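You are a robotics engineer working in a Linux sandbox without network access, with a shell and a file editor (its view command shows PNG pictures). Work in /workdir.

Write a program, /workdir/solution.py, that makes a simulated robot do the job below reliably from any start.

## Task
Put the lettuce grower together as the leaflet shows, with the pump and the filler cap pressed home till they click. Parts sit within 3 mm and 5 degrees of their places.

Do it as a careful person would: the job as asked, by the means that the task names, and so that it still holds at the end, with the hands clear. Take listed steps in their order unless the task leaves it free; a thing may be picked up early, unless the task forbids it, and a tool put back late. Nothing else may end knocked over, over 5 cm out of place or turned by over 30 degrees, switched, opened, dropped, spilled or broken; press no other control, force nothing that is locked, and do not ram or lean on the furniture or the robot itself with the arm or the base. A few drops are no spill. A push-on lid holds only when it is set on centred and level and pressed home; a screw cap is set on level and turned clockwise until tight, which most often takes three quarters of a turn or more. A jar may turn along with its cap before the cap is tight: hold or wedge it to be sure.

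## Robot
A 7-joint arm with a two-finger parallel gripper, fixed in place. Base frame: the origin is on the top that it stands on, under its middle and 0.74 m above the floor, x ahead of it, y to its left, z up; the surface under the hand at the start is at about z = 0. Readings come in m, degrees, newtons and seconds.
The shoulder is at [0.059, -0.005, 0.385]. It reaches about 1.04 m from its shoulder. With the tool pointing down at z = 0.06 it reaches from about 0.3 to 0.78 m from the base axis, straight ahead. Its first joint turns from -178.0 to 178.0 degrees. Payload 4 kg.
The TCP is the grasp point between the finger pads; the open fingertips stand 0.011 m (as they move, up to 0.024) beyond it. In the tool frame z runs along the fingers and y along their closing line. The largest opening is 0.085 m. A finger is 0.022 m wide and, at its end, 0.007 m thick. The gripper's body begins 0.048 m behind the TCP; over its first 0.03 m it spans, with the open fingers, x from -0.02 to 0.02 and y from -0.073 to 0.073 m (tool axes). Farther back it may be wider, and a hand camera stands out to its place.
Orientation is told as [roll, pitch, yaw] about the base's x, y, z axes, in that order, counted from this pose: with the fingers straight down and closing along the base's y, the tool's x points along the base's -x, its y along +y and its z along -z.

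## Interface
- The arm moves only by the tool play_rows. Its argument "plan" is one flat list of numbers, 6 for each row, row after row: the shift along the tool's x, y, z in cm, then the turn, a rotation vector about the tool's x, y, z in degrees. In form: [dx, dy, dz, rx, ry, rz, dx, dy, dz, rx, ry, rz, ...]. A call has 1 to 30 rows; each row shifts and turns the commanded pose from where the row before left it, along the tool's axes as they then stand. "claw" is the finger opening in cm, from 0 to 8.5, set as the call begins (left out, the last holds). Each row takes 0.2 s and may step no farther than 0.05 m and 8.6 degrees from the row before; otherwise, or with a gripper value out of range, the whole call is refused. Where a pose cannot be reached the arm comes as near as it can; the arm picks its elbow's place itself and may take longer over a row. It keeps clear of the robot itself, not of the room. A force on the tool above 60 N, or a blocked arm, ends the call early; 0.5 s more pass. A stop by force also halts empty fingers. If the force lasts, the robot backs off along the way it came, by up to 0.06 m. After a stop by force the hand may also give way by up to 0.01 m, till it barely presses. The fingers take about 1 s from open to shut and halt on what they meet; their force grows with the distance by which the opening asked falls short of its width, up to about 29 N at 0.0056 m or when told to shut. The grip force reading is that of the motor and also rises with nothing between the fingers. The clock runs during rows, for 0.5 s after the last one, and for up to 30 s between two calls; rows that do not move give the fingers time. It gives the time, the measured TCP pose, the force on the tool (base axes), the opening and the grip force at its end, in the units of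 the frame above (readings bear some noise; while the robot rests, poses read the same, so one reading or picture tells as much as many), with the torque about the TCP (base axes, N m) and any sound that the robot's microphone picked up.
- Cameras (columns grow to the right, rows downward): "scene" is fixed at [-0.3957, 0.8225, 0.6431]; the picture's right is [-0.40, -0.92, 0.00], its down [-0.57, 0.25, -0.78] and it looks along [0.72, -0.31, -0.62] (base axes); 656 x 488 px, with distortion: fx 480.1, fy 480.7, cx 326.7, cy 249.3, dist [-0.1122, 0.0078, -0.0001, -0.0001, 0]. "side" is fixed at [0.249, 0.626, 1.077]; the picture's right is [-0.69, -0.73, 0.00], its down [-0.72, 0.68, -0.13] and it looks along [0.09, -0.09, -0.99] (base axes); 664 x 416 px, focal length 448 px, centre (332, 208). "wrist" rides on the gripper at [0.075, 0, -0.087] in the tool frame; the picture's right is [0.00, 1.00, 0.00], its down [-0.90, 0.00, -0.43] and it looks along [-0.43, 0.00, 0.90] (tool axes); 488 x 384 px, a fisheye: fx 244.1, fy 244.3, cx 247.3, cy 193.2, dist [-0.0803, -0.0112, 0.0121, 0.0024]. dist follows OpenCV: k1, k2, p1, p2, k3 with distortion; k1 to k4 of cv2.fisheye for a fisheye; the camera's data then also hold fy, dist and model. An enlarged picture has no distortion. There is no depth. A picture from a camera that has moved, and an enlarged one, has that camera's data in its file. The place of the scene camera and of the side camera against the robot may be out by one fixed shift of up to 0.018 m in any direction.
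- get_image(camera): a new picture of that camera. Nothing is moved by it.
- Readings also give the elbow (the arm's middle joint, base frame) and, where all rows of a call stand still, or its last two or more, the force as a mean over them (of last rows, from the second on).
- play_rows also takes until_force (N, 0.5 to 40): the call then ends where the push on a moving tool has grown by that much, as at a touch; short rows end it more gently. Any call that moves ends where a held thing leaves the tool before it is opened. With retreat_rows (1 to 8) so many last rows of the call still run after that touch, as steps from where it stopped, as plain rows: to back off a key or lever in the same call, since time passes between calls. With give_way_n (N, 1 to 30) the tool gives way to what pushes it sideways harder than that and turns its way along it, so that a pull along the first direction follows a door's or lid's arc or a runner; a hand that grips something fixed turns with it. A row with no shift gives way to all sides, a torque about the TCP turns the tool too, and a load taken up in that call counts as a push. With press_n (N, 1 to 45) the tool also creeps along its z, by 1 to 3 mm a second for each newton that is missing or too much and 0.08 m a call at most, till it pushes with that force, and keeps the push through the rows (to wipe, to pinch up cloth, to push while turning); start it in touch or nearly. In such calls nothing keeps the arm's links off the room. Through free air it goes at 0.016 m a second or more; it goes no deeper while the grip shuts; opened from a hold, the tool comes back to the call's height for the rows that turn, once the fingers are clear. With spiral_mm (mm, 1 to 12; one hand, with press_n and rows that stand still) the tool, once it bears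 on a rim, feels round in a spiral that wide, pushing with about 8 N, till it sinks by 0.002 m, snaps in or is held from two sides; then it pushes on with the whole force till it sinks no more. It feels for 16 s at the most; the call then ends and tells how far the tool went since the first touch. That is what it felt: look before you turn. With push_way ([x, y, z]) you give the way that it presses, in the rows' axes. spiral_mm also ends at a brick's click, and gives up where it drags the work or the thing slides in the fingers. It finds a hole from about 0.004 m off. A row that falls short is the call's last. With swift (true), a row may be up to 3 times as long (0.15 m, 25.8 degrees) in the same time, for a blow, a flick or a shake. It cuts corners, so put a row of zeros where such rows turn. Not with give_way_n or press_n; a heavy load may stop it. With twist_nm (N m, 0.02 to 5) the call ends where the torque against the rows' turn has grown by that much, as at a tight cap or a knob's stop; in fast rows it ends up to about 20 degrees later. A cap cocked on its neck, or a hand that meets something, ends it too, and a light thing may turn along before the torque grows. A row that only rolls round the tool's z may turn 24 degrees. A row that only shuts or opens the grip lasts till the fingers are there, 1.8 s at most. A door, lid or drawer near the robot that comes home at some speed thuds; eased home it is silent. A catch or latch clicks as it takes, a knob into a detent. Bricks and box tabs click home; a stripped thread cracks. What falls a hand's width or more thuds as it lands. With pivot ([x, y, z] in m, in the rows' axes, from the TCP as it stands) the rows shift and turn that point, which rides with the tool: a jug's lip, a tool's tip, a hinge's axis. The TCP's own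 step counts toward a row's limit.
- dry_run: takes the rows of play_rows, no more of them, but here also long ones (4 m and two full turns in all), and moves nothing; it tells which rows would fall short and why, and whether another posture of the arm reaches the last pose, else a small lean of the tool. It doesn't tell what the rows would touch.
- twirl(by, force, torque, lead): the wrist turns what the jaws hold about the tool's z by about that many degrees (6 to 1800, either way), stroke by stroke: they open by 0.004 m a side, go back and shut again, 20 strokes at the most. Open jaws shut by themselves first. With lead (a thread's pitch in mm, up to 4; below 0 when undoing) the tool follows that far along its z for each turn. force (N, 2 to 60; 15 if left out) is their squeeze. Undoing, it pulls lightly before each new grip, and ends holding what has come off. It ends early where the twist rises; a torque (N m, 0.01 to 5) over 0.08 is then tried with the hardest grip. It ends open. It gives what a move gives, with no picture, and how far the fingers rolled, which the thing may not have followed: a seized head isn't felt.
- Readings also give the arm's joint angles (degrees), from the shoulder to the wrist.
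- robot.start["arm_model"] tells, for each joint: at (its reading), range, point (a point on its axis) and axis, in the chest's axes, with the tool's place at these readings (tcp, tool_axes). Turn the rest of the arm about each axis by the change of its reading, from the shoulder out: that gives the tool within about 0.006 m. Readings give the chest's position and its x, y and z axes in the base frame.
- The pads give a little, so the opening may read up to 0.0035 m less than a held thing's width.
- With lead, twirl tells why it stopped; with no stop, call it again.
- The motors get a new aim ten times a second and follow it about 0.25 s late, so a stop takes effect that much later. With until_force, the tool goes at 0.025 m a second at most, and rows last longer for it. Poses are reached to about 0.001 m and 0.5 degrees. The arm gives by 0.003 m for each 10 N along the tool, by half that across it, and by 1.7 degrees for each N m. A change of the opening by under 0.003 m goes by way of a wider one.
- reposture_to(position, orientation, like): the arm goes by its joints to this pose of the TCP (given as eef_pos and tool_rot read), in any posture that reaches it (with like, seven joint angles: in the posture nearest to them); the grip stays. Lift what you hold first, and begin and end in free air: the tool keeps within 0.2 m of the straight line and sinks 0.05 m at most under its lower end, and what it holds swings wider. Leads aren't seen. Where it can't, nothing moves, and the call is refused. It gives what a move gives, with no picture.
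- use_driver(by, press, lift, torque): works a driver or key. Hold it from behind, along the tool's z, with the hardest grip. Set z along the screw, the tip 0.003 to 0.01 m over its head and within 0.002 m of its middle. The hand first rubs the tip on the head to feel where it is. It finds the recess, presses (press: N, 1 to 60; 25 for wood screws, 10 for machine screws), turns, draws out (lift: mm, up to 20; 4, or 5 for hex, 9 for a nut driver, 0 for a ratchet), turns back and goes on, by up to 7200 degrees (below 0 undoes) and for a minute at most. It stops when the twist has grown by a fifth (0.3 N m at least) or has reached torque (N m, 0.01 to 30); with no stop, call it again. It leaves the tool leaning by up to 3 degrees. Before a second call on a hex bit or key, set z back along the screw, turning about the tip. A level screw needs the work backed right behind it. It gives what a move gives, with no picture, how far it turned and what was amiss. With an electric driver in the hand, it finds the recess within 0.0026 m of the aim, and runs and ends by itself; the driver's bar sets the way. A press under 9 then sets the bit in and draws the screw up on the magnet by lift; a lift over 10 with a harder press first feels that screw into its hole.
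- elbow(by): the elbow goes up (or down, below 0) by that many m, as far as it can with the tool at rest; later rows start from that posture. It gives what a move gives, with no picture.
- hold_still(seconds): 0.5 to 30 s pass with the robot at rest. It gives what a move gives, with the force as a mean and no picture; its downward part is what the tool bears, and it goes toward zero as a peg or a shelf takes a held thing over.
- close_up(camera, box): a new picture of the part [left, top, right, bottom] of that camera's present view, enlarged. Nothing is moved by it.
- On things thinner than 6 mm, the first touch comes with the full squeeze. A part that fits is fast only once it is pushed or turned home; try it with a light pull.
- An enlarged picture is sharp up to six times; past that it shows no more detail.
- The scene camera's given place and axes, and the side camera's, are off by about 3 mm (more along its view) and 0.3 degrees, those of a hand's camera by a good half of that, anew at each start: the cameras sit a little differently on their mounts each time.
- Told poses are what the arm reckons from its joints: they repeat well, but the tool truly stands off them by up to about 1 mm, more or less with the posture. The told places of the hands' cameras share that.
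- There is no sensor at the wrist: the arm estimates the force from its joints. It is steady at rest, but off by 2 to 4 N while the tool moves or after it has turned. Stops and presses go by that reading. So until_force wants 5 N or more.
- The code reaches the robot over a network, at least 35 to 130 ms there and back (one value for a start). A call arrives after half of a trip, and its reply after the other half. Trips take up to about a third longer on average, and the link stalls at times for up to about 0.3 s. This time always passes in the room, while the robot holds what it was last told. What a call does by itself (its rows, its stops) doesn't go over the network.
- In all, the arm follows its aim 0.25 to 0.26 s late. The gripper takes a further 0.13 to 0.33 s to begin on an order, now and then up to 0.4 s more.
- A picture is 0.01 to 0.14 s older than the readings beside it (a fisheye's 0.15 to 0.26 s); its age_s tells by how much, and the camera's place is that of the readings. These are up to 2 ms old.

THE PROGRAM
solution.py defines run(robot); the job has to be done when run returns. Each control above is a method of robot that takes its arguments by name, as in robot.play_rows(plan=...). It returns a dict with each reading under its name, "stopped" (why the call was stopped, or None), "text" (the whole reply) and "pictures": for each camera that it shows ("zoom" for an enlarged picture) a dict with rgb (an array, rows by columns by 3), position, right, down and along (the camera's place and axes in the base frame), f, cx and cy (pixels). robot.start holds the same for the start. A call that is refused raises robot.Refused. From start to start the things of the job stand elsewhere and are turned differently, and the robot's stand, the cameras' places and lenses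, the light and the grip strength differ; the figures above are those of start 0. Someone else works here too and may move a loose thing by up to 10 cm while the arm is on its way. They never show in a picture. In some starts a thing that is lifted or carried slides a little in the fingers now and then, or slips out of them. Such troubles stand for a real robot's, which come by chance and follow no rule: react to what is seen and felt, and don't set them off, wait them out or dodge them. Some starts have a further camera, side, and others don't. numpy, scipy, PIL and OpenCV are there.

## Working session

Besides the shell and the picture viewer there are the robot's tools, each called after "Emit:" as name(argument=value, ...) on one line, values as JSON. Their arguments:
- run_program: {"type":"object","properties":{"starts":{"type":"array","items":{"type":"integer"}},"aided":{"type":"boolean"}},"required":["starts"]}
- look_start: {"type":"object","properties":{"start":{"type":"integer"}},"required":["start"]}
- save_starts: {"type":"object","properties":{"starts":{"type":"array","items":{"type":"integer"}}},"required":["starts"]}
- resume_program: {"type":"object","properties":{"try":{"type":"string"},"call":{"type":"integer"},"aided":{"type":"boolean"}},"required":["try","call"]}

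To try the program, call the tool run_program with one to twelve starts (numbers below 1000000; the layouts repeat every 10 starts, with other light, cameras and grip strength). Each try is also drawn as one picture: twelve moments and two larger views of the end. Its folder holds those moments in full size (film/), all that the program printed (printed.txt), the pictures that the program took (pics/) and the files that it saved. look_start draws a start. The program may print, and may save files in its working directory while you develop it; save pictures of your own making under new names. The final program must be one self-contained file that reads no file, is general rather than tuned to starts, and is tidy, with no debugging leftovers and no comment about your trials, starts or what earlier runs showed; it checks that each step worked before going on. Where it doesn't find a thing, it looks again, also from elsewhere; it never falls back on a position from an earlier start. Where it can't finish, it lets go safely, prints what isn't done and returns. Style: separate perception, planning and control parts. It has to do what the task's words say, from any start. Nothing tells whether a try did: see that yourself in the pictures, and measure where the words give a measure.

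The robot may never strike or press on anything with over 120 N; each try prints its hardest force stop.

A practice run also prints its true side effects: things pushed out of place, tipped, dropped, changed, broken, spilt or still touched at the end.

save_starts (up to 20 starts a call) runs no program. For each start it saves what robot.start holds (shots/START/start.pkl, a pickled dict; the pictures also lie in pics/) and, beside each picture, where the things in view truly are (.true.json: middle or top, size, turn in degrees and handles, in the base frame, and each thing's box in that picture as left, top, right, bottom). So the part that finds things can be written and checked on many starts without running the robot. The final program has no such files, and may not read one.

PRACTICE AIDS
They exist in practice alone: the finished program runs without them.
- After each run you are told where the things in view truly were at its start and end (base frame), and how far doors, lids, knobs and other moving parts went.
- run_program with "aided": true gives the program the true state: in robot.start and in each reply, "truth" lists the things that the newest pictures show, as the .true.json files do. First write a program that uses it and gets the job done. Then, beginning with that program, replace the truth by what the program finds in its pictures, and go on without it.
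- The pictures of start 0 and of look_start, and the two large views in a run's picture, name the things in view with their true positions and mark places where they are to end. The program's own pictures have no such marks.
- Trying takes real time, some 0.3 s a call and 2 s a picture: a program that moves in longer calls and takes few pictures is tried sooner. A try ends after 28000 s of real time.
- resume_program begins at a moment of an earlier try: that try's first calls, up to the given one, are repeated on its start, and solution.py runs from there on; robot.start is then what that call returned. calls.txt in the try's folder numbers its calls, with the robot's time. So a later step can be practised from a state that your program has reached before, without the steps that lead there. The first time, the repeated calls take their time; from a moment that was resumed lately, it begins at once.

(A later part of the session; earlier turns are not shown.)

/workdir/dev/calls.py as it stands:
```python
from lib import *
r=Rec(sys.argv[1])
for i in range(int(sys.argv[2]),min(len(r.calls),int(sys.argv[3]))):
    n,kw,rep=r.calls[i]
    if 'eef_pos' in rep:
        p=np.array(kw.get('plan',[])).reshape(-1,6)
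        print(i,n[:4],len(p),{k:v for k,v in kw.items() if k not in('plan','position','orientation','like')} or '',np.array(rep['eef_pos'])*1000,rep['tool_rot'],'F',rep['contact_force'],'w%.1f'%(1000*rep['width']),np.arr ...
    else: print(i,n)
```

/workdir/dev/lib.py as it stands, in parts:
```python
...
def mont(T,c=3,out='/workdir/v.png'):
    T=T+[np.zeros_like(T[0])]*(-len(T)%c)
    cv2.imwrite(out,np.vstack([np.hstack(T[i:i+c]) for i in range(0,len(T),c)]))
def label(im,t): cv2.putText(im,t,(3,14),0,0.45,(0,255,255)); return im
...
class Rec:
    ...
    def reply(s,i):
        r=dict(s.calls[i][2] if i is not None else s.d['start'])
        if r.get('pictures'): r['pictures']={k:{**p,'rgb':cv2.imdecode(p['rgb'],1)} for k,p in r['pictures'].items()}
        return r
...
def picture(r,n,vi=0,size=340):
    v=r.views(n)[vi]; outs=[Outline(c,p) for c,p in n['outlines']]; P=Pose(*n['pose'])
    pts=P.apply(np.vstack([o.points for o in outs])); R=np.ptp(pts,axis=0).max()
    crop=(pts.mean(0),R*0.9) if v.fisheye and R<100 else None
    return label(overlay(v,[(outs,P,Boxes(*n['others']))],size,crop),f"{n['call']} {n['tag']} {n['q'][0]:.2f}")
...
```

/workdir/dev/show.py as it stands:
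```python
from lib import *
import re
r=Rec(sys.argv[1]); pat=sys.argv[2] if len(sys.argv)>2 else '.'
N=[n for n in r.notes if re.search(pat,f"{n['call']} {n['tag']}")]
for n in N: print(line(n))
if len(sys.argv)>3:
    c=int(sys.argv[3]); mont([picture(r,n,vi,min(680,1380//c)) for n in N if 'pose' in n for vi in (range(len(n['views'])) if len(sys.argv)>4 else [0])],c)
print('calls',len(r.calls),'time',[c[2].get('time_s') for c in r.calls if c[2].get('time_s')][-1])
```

```bash
cd /workdir/dev && python3 show.py 030_start34 '^([2-5]\d) ' | cut -c1-130; python3 calls.py 030_start34 24 28;python3 calls.py 030_start34 50 57; for r in 030_start34 030_start39 030_start40; do python3 show.py $r '^\d+ (found|drop|guess|refind|between|mishap|descent)' | grep -A100 'dropped' | head -14 | cut -c1-130; done
cat > scn.py <<'EOF'
from lib import *
T=[]
for run in sys.argv[1].split(','):
    r=Rec(run)
    for n in r.notes:
        if n['tag']=='dropped' and (len(sys.argv)<3 or sys.argv[2] in n['text']):
            s=r.reply(n['call']-1)['pictures']['scene']['rgb'][...,::-1]; T.append(label(cv2.resize(s,(460,345)).copy(),run+' '+n['text']))
            f=next((m for m in r.notes if m['call']>n['call'] and m['tag'].startswith('found')),None)
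            for vi in (0,1): T.append(picture(r,f,vi,460)[:345] if f else T[-1]*0)
mont(T,3)
EOF
python3 scn.py 030_start34,030_start39,030_start40
```

```text
  25 between pump      s0.86 f0.85 v1.00 err [-0.3 -0.7  0. ] y0.0 tilt 0.0/0
  27 event: play_rows heard=None stopped=stopped in row 14: the held thing left the tool; the commanded pose is now the measured o
  27 mishap: the pump has left the fingers
  37 base tank         s0.88 f0.85 v0.90 err [0.6 0.3 0. ] y0.3 tilt 0.0/0
  37 verify pump       s0.57 f0.12 v1.00 err [0.4 1.6 0.2] y0.0 tilt 2.2/19 d [-0.9  0.2  5.2]
  37 free pump         s0.63 f0.20 v1.00 err [-0.6  1.2 -0. ] y0.0 tilt 13.0/19 d [-6.2 -1.4  5.6]
  39 refind pump       s0.54 f0.44 v0.93 err [-0.6 -2.2  0.2] y0.0 tilt 2.2/19
  45 between pump      s0.38 f0.32 v0.80 err [-1.  -3.1  0.2] y0.0 tilt 2.2/19
  45 descent: None
  48 refind pump       s0.53 f0.43 v0.93 err [-0.5 -2.2  0.2] y0.0 tilt 2.2/19
  56 mishap: the fingers have not closed on the pump
calls 620 time 1252.4
24 get_image
25 play 1 {'claw': 0.0} [266.4 396.9  53.7] [0.0, 0.3, 0.0] F [-2.9, 2.0, 0.4] w40.1   
26 play 14  [274.7 256.3 141.5] [0.1, 0.3, 0.5] F [-1.4, 2.5, 0.5] w0.0   stopped in row 14: the held thing left the to
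27 get_image
50 play 3  [274.2 255.5 126.7] [-1.1, 2.2, 0.3] F [-1.9, -0.3, -1.4] w64.1   
51 play 13 {'until_force': 9} [273.5 254.9  66.3] [-1.2, 2.3, 0.3] F [1.3, 1.9, -0.1] w64.1   
52 play 1  [273.6 254.9  66.5] [-1.1, 2.2, 0.3] F [1.1, 1.7, -0.1] w64.1   
53 play 1 {'claw': 0.0} [273.6 256.   67.5] [-1.1, 2.4, 0.5] F [0.2, 2.9, 2.8] w42.7   
54 play 1 {'claw': 6.4} [273.2 255.3  66.4] [-1.2, 1.9, 0.0] F [-0.2, 0.7, 0.2] w64.3   
55 play 4  [273.  255.2 125.5] [-1.2, 1.9, 0.0] F [0.1, 1.7, 1.5] w64.3   
56 get_image
 356 dropped: post row 10/26
 356 mishap: the post has left the fingers
 378 guess post        s0.65 f0.08 v0.57 err [-148.8  -92.2  -20. ] y35.5 tilt 90.0/0
 382 found post        s0.72 f0.15 v1.00 err [-154.3 -117.1   -5.5] y-8.3 tilt 91.5/0
 382 guess post        s0.48 f0.21 v0.79 err [-75.5 -91.9 -16. ] y-9.7 tilt 90.0/0
 386 found post        s0.63 f0.03 v0.96 err [-142.9 -109.8   17.7] y-9.2 tilt 88.6/0
 386 guess post        s0.48 f0.38 v0.55 err [-175.7 -100.5  -16. ] y-2.8 tilt 90.0/0
 390 found post        s0.68 f0.01 v0.79 err [-183.2 -128.   -34.4] y-60.8 tilt 97.0/0
 398 guess post        s0.44 f0.24 v0.56 err [-106.3  -98.   -16. ] y-9.2 tilt 90.0/0
 402 found post        s0.46 f0.14 v1.00 err [-105.1 -113.1   12.8] y-6.0 tilt 105.2/0
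 402 guess post        s0.64 f0.21 v0.35 err [-292.8  -89.3  -20. ] y36.3 tilt 90.0/0
 406 found post        s0.51 f0.15 v0.71 err [-301.7 -116.2   -6.3] y-19.0 tilt 62.4/0
 406 guess post        s0.24 f0.20 v0.65 err [-82.6 -19.2  82. ] y-8.6 tilt 0.0/0
 411 found post        s0.31 f0.21 v1.00 err [-82.8   1.7  82. ] y-29.6 tilt 0.0/0
 303 dropped: post row 2/14
 303 mishap: the post has left the fingers
 326 guess post        s0.78 f0.42 v1.00 err [ -4.7   6.6 -20. ] y-46.7 tilt 90.0/100
 330 found post        s0.59 f0.60 v0.44 err [  2.1   7.8 -16. ] y86.6 tilt 90.0/100
 330 guess post        s0.79 f0.47 v1.00 err [  0.2   4.6 -20. ] y-46.7 tilt 90.0/100
 334 found post        s0.96 f0.74 v0.40 err [ 0.5 -7.   8.6] y88.9 tilt 96.7/100
 334 mishap: no grip on the post is free and within reach
 340 guess post        s0.80 f0.54 v1.00 err [ -0.8   4.9 -20. ] y-46.6 tilt 90.0/100
 344 found post        s0.93 f0.65 v0.42 err [ 0.2 -1.8  2. ] y-40.6 tilt 99.9/100
 344 mishap: no grip on the post is free and within reach
 350 guess post        s0.81 f0.39 v1.00 err [ -1.6   5.7 -20. ] y-46.7 tilt 90.0/100
 354 found post        s0.90 f0.57 v0.39 err [ -0.1 -10.6  14. ] y85.5 tilt 92.4/100
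 354 mishap: no grip on the post is free and within reach
 360 guess post        s0.80 f0.54 v1.00 err [  0.6   5.  -20. ] y-46.5 tilt 90.0/100
 279 dropped: post row 18/27
 279 mishap: the post has left the fingers
 305 guess post        s0.87 f0.36 v0.47 err [ -35.9 -204.   -59. ] y62.9 tilt 90.0/124
 309 found post        s0.60 f0.05 v0.87 err [ -69.  -200.3  -53.8] y50.1 tilt 91.0/124
 309 guess post        s0.87 f0.16 v0.51 err [-136.  -203.7  -59. ] y62.7 tilt 90.0/124
 313 found post        s0.56 f0.23 v0.96 err [-142.7 -204.1  -59. ] y62.6 tilt 90.0/124
 313 guess post        s0.82 f0.13 v1.00 err [  -1.  -170.5   23. ] y63.1 tilt 90.0/124
 317 found post        s0.30 f0.25 v0.66 err [  13.3 -153.3  121. ] y-47.8 tilt 0.0/124
 317 mishap: no grip on the post is free and within reach
 323 guess post        s0.70 f0.15 v0.52 err [-109.5 -195.2  -63. ] y-72.2 tilt 90.0/124
 327 found post        s0.56 f0.06 v0.93 err [-114.7 -204.5   -2.9] y80.0 tilt 87.2/124
 327 guess post        s0.78 f0.14 v0.45 err [ -27.8 -195.4  -63. ] y-72.1 tilt 90.0/124
 331 found post        s0.64 f0.11 v0.88 err [  -5.7 -200.4  -54.4] y61.6 tilt 90.0/124
 331 guess post        s0.70 f0.15 v0.52 err [-109.5 -195.2  -63. ] y-72.2 tilt 90.0/124
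```

View /workdir/v.png

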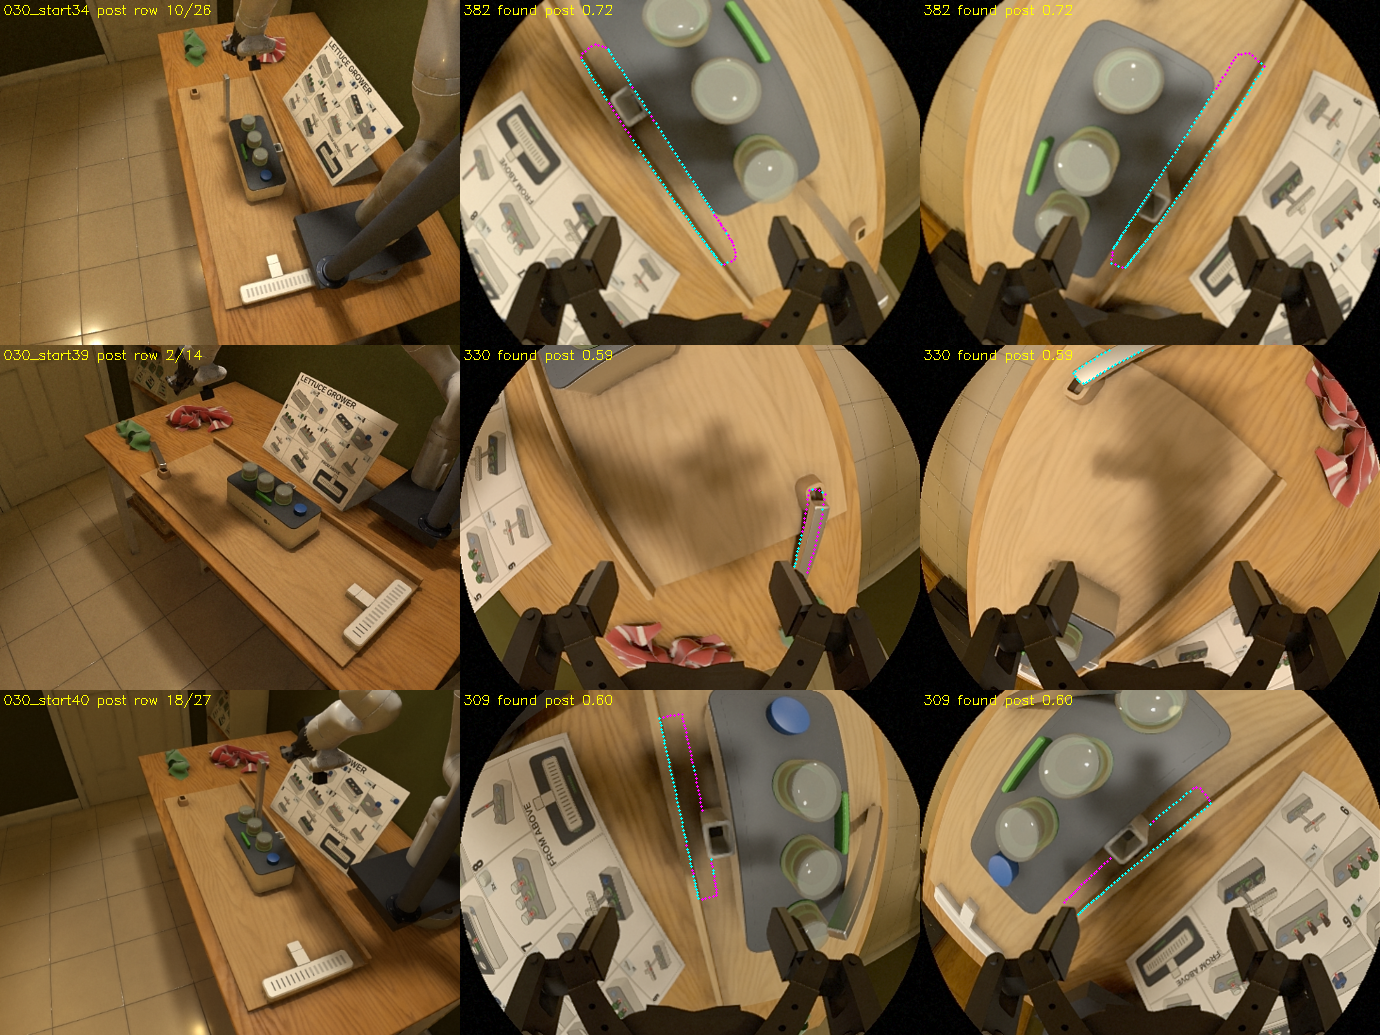

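```bash
cd /workdir; ls; wc -l src/*.py; cat build.sh
```

```text
__pycache__
build.sh
dev
m_scene.png
m_side.png
m_wrist.png
pics
runs
shots
solution.py
src
src_v1
start0
v.png
v1.png
v2.png
   372 src/a_kit.py
   518 src/b_perception.py
   603 src/c_planning.py
   735 src/d_control.py
  2228 total
#!/bin/sh
# ./build.sh shim [exp] -> dev build; ./build.sh -> final (notes stripped)
cd /workdir
cat src/a_kit.py src/b_perception.py src/c_planning.py src/d_control.py > solution.py
if [ -z "$1" ]; then sed -i '/^ *note(/d' solution.py; fi
for f in "$@"; do cat dev/$f.py >> solution.py; done
python3 -m py_compile solution.py
```

```bash
cd /workdir; cat src/a_kit.py
```

```text
"""Assembles the lettuce grower in the order of its leaflet.

The file has four parts: geometry and the kit's shapes, perception (wrist
camera), planning (grips, postures, paths) and control (moves and the job).
Lengths are in mm, angles in degrees and poses in the base frame unless noted.
"""
import itertools
from dataclasses import dataclass, field, replace

import cv2
import numpy as np
from scipy.spatial import ConvexHull
from scipy.spatial.transform import Rotation


# =============================================================================
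# Geometry
# =============================================================================

UP = np.array([0.0, 0.0, 1.0])
FINGERS_DOWN = np.diag([-1.0, 1.0, -1.0])


def rotation(vector):
    return Rotation.from_rotvec(vector, degrees=True).as_matrix()


def rotation_vector(matrix):
    return Rotation.from_matrix(matrix).as_rotvec(degrees=True)


def unit(vectors):
    return vectors / (np.linalg.norm(vectors, axis=-1, keepdims=True) + 1e-12)


def wrap(angle, period=360.0):
    return (angle + period / 2) % period - period / 2


def ramp(values, low, high):
    return np.clip((values - low) / (high - low), 0.0, 1.0)


class Pose:
    """A rigid placement: axes R (as columns) and origin p."""

    def __init__(self, R=np.eye(3), p=(0, 0, 0)):
        self.R = np.array(R, float)
        self.p = np.array(p, float)

    @staticmethod
    def level(x, y, z, yaw=0.0):
        return Pose(rotation(yaw * UP), (x, y, z))

    def __matmul__(self, other):
        R = self.R @ other.R
        return Pose(1.5 * R - 0.5 * R @ R.T @ R, self.apply(other.p))   # keeps the axes square

    def apply(self, points):
        return np.asarray(points, float) @ self.R.T + self.p

    def inverse(self):
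        return Pose(self.R.T, -self.p @ self.R)

    def moved(self, shift):
        return Pose(self.R, self.p + shift)

    def at_height(self, z):
        return Pose(self.R, (self.p[0], self.p[1], z))

    def nudged(self, frame, twist):
        """This pose, shifted by twist[:3] and turned by twist[3:] in the given frame."""
        return frame @ Pose(rotation(twist[3:]), twist[:3]) @ frame.inverse() @ self

    def apart(self, other):
        """The distance and the angle to another pose."""
        return (np.linalg.norm(self.p - other.p),
                np.linalg.norm(rotation_vector(self.R.T @ other.R)))

    @property
    def yaw(self):
        return np.degrees(np.arctan2(-self.R[0, 1], self.R[1, 1]))

    @property
    def tilt(self):
        return np.degrees(np.arccos(np.clip(self.R[2, 2], -1, 1)))


def hand_axes(yaw, lean=0.0):
    """Tool axes; a positive lean tips the fingers away from the camera's side."""
    return rotation(yaw * UP) @ rotation([0, -lean, 0]) @ FINGERS_DOWN


def tipped(heading, tilt):
    """The axes of a part whose top is tipped towards a heading."""
    return rotation(heading * UP) @ rotation([0, tilt, 0])


class Boxes:
    """A set of oriented boxes, for clearance and line-of-sight tests."""

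    def __init__(self, R, centre, half):
        self.R, self.centre, self.half = R, centre, half

    @staticmethod
    def of(extents):
        """Boxes from rows of (x0, x1, y0, y1, z0, z1)."""
        ends = np.array(extents, float).reshape(-1, 3, 2)
        return Boxes(np.tile(np.eye(3), (len(ends), 1, 1)), ends.mean(2),
                     np.abs(ends[..., 1] - ends[..., 0]) / 2)

    def at(self, pose):
        return Boxes(pose.R @ self.R, pose.apply(self.centre), self.half)

    def __add__(self, other):
        return Boxes(np.concatenate([self.R, other.R]),
                     np.concatenate([self.centre, other.centre]),
                     np.concatenate([self.half, other.half]))

    def corners(self):
        signs = np.array(list(itertools.product((-1, 1), repeat=3)))
        return np.vstack([centre + signs * half @ R.T
                          for R, centre, half in zip(self.R, self.centre, self.half)])

    def lowest(self):
        return (self.centre[:, 2] - (np.abs(self.R[:, 2]) * self.half).sum(1)).min()

    def gap(self, other, enough=60.0):
        """The least separation from the other boxes (negative where they overlap)."""
        offset = other.centre[None] - self.centre[:, None]
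        bulk = np.linalg.norm(self.half, axis=1)[:, None] + np.linalg.norm(other.half, axis=1)
        i, j = np.nonzero(np.linalg.norm(offset, axis=2) < bulk + enough)
        if not len(i):
            return enough
        a, b = self.R[i].transpose(0, 2, 1), other.R[j].transpose(0, 2, 1)
        crossed = np.cross(a[:, :, None], b[:, None]).reshape(-1, 9, 3)
        crossed = unit(crossed) * (np.linalg.norm(crossed, axis=2, keepdims=True) > 1e-3)
        axes = np.concatenate([a, b, crossed], axis=1)
        gaps = (np.abs(axes @ offset[i, j][..., None])
                - np.abs(axes @ self.R[i]) @ self.half[i][..., None]
                - np.abs(axes @ other.R[j]) @ other.half[j][..., None])[..., 0]
        gaps[~axes.any(2)] = -np.inf
        return min(enough, gaps.max(1).min())

    def hide(self, eye, points):
        """Which of the points have a box between them and the eye."""
        hidden = np.zeros(len(points), bool)
        rays = points - eye
        for R, centre, half in zip(self.R, self.centre, self.half):
            origin, way = (eye - centre) @ R, rays @ R + 1e-9
            a, b = (-half - origin) / way, (half - origin) / way
            enter, leave = np.minimum(a, b).max(1), np.maximum(a, b).min(1)
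            hidden |= (enter < leave) & (enter < 1) & (leave > 0)
        return hidden


NO_BOXES = Boxes.of([])


# =============================================================================
# The robot's hand and stand, and the kit
# =============================================================================

MAX_OPENING = 85.0
CAMERA_IN_HAND = np.array([75.0, 0.0, -87.0])
MAST_AXIS, MAST_RADIUS = np.array([-55.0, 175.0]), 32.0
STAND = Boxes.of([(-92, 122, -122, 222, 60, 102), (-88, -22, 142, 208, 60, 1200),
                  (-10, 130, -70, 70, 0, 450)])
WRIST_AND_CAMERA = Boxes.of([(-43, 43, -45, 45, -320, -95), (35, 98, -45, 45, -160, -85)])
BOARD_TOP = 12.0


def fingertip(width):
    """How far the fingertips stand beyond the TCP at this opening."""
    return 24.0 - 57.2 + np.sqrt(57.2 ** 2 - (width / 2 - 4.6) ** 2)


def finger_boxes(width):
    """The fingers and the palm, in the tool frame."""
    half, tip = width / 2, fingertip(width)
    boxes = [(-37, 37, -38, 38, -100, -65)]
    for side in (-1, 1):
        boxes += [(-11, 11, side * half, side * (half + 7.5), tip - 38, tip),
                  (-14, 14, side * (half + 1), side * (half + 16), tip - 48, tip - 20),
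                  (-20, 20, side * (half + 1), side * min(half + 36, 73), tip - 72, tip - 48),
                  (-20, 20, side * half / 2, side * (half / 2 + 55), -95, tip - 60)]
    return Boxes.of(boxes)


def hand_boxes(width):
    """The whole hand, in the tool frame."""
    return finger_boxes(width) + WRIST_AND_CAMERA


def circle(radius, z, x=0.0):
    angle = np.linspace(0, 2 * np.pi, 48, endpoint=False)
    return np.stack([x + radius * np.cos(angle), radius * np.sin(angle), np.full(48, z)], 1)


def oblong(half_x, half_y, radius, z, x=0.0, y=0.0):
    corners = []
    for quarter, (sx, sy) in enumerate([(1, 1), (-1, 1), (-1, -1), (1, -1)]):
        angle = (quarter + np.linspace(0, 1, 7)) * np.pi / 2
        corners.append(np.stack([x + sx * (half_x - radius) + radius * np.cos(angle),
                                 y + sy * (half_y - radius) + radius * np.sin(angle),
                                 np.full(7, z)], 1))
    return np.vstack(corners)


# Cues weigh the logarithms of red, green and blue; each is higher inside an outline than outside.
BLUER, GREENER, PALER = (-1, 0, 1), (-1, 1.6, -0.6), (0, 0, 1)
DARKER, DULLER, BROWNER = (-0.33, -0.33, -0.33), (-1, 0, 0), (0.5, -1, -0.5)
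ANY_EDGE = None


class Outline:
    """A convex feature whose silhouette shows as an edge of the given cue."""

    def __init__(self, cue, *curves):
        self.cue = cue
        self.points = np.vstack(curves)
        self.breadth = np.ptp(self.points, axis=0)[:2].min()
        self.merges_with = []


def joined(*outlines):
    """Outlines of the pieces of one body, which show no edge where they overlap."""
    for outline in outlines:
        outline.merges_with = [other for other in outlines if other is not outline]
    return list(outlines)


@dataclass(eq=False)
class Kind:
    """A kind of part, described in its own frame: origin at its foot, z up."""
    name: str
    colour: str
    size: tuple                 # half length, half width and height of its main body
    outlines: list
    solid: Boxes
    swatch: np.ndarray          # points on it that have its colour
    period: float = 0.0         # the turn after which it looks the same; 0 if it is round
    width: float = 0.0          # its width between the fingers
    pinch: tuple = (0, 0, 0)    # where the fingertips end
    grip_yaws: tuple = ()       # yaws of the hand against the part, if it is not round
    leans: tuple = (0, 10, -10, 18, -18, 25, -25)
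    entry: float = 0.0          # how far its foot goes past the mouth of its place
    clicks: bool = False
    lying: float = 0.0          # its tilt when it lies on its side; 0 if it cannot
    fallen: list = None         # its outlines when it does not stand upright
    waists: tuple = ()          # heights at which it is then gripped
    mouth: Outline = None       # what alone tells that it is upside down

    def __post_init__(self):
        self.fallen = self.fallen or self.outlines
        self.points = (self.solid.corners() if self.period
                       else np.vstack([0 * UP, *(outline.points for outline in self.fallen)]))
        self.middle = self.size[2] / 2 * UP

    def stands(self, pose):
        return pose.tilt < (25 if self.lying else 60)

    def outlines_at(self, pose):
        return self.outlines if self.stands(pose) else self.fallen

    def has_heading(self, pose):
        """Whether a turn about the vertical changes how the part looks."""
        return bool(self.period) or 25 < pose.tilt < 155

    def shift(self, a, b):
        """How far apart two poses of it are, in mm or, for a turn, in degrees that matter as much."""
        distance = np.linalg.norm(a.apply(self.middle) - b.apply(self.middle))
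        return max(distance, a.apart(b)[1] * (1 if self.period else 0.3))

    def lowest(self, pose):
        return pose.apply(self.points)[:, 2].min()

    def resting(self, axes, spot):
        """The pose with these axes that has its middle over a spot and touches the level there."""
        pose = Pose(axes, spot - axes @ self.middle)
        return pose.moved((spot[2] - self.lowest(pose)) * UP)


HOLES = (42.0, -28.0, -98.0)
SOCKET_Y = 75.0

TANK = Kind(
    "tank", "white", (140, 62, 78), period=360,
    outlines=[Outline(PALER, oblong(140, 62, 18, 78)),
              Outline(DARKER, oblong(137, 59, 15, 78)),
              Outline(PALER, oblong(17, 13, 4, 71, y=SOCKET_Y)),
              Outline(BLUER, circle(24.5, 17, x=98), circle(24.5, 4, x=98))],
    solid=Boxes.of([(-140, 140, 58, 62, 0, 76), (-140, 140, -62, -58, 0, 76),
                    (136, 140, -62, 62, 0, 76), (-140, -136, -62, 62, 0, 76),
                    (-17, 17, 62, 88, 0, 70)]),
    swatch=oblong(90, 35, 10, 40))
DECK = Kind(
    "deck", "grey", (140, 62, 12), period=360,
    outlines=[Outline(DULLER, oblong(140, 62, 18, 11.7), oblong(140, 62, 18, 8)),
              Outline(GREENER, oblong(27.5, 2.5, 1, 30.5, 7.3, -43),
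                      oblong(29, 3.8, 2, 29, 7.3, -43), oblong(29, 3.8, 2, 12, 7.3, -43))]
    + [Outline(ANY_EDGE, circle(19, 12, x=x)) for x in HOLES],
    solid=Boxes.of([(-140, 140, -62, 62, 0, 10), (-22, 36, -47, -39, 10, 30),
                    (92, 118, -13, 13, 10, 24)]),
    swatch=oblong(125, 28, 10, 12),
    width=8, pinch=(7, -43, 13.5), grip_yaws=(180, 0), leans=(0, 10, -10), entry=8)
HOOD = Kind(
    "hood", "white", (112, 22, 25), period=360,
    outlines=[Outline(PALER, oblong(112, 22.2, 9, 25)),
              Outline(ANY_EDGE, oblong(16, 12, 3, 24.5, y=SOCKET_Y))]
    + [Outline(DARKER, oblong(1.4, 11.6, 1.3, 25.2, x=12.5 * (i + 0.5))) for i in range(-8, 8)],
    solid=Boxes.of([(-115, 115, -25, 25, 0, 24), (-17, 17, 25, 88, 0, 24)]),
    swatch=np.vstack([oblong(105, 17, 4, 25), oblong(10, 24, 8, 24, y=56)]),
    width=34, pinch=(0, 38, 3), grip_yaws=(90, -90), leans=(0, 10, -10), entry=21)
POST = Kind(
    "post", "metal", (12, 8, 220), period=180,
    outlines=[Outline(ANY_EDGE, oblong(11.9, 7.9, 1.8, 0), oblong(11.9, 7.9, 1.8, 218.3),
                      oblong(10.4, 6.4, 0.5, 220.4))],
    solid=Boxes.of([(-12, 12, -8, 8, 0, 220)]), swatch=circle(4, 220),
    width=16, pinch=(0, 0, 168), grip_yaws=(0, 180), leans=(25, 32, 39, 45), entry=51,
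    lying=90, waists=(172,))
PUMP = Kind(
    "pump", "blue", (20, 20, 36),
    outlines=[Outline(BLUER, circle(20, 31.5), circle(16, 36)),
              Outline(DULLER, circle(20, 2.3), circle(20, 31.5), circle(16, 36))],
    solid=Boxes.of([(-20, 20, -20, 20, 0, 36), (-5, 5, -5, 5, 36, 48)]), swatch=circle(13, 36),
    width=40, pinch=(0, 0, 20), leans=(0, 10), entry=9, clicks=True,
    lying=90, waists=(20,),
    fallen=joined(Outline(DULLER, circle(19.7, 2.3), circle(19.7, 31.5), circle(16, 35)),
                  Outline(DULLER, circle(5, 36), circle(5, 48))))
CAP = Kind(
    "filler cap", "blue", (17.4, 17.4, 16),
    outlines=[Outline(BLUER, circle(17.4, 14.3), circle(17.1, 15.8)),
              Outline(DULLER, circle(17.4, 1), circle(17.4, 14.3), circle(17.1, 15.8))],
    solid=Boxes.of([(-17, 17, -17, 17, 0, 16)]), swatch=circle(11, 16),
    width=35, pinch=(0, 0, 3.5), leans=(0, 10, 18), entry=12, clicks=True,
    lying=90, waists=(15, 1), mouth=Outline(DARKER, circle(14.8, 0)),
    fallen=[Outline(cue, circle(17.4, 0), circle(17.4, 15.8)) for cue in (BLUER, DULLER)])
BASKET = Kind(
    "basket", "green", (24, 24, 55),
    outlines=[Outline(DARKER, circle(16.9, 55.4)),
              Outline(GREENER, circle(24, 40.3), circle(24, 43.5), circle(19.4, 55.4))],
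    solid=Boxes.of([(-17, 17, -17, 17, 0, 39), (-24, 24, -24, 24, 39, 42),
                    (-20, 20, -20, 20, 42, 54)]),
    swatch=circle(18, 52),
    width=40, pinch=(0, 0, 44.5), entry=38,
    lying=75, waists=(39,),
    fallen=joined(Outline(GREENER, circle(12, 0), circle(17.5, 40)),
                  Outline(GREENER, circle(24, 40.3), circle(24, 42.5)),
                  Outline(GREENER, circle(20, 43), circle(19.8, 55))))
POD = Kind(
    "pod", "brown", (14.8, 14.8, 62),
    outlines=[Outline(BROWNER, circle(9.8, 0), circle(14.9, 49.4), circle(14.9, 61.7))],
    solid=Boxes.of([(-15, 15, -15, 15, 0, 62)]), swatch=circle(9, 45),
    width=30, pinch=(0, 0, 52.5), entry=51, lying=84, waists=(47,))
DOME = Kind(
    "dome", "milky", (23.6, 23.6, 37.2),
    outlines=[Outline(PALER, circle(22, 37.1)),
              Outline(ANY_EDGE, circle(23.6, 0), circle(23.8, 31.5), circle(22, 37.1))],
    solid=Boxes.of([(-24, 24, -24, 24, 0, 37)]), swatch=circle(15, 37),
    width=48, pinch=(0, 0, 15.5), entry=12, lying=90, waists=(18.5,))

KIT = {TANK: 1, PUMP: 1, DECK: 1, CAP: 1, BASKET: 3, POD: 3, DOME: 3, POST: 1, HOOD: 1}

# The board's middle and half size, and its body, in the frame of the tank as it stands at first.
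BOARD_MIDDLE, BOARD_HALF = Pose(p=(10, -45, 0)), (430, 165)
BOARD = Boxes.of([(-420, 440, -210, 120, -12, -6)])

# The board's rail and, behind it, the room that the leaflet on its easel may take (tank frame).
BEHIND_TANK = Boxes.of([(-450, 450, 107, 121, -12, 27), (-400, 400, 140, 450, -12, 50),
                        (-400, 400, 185, 450, -12, 140), (-400, 400, 225, 450, -12, 262)])
```

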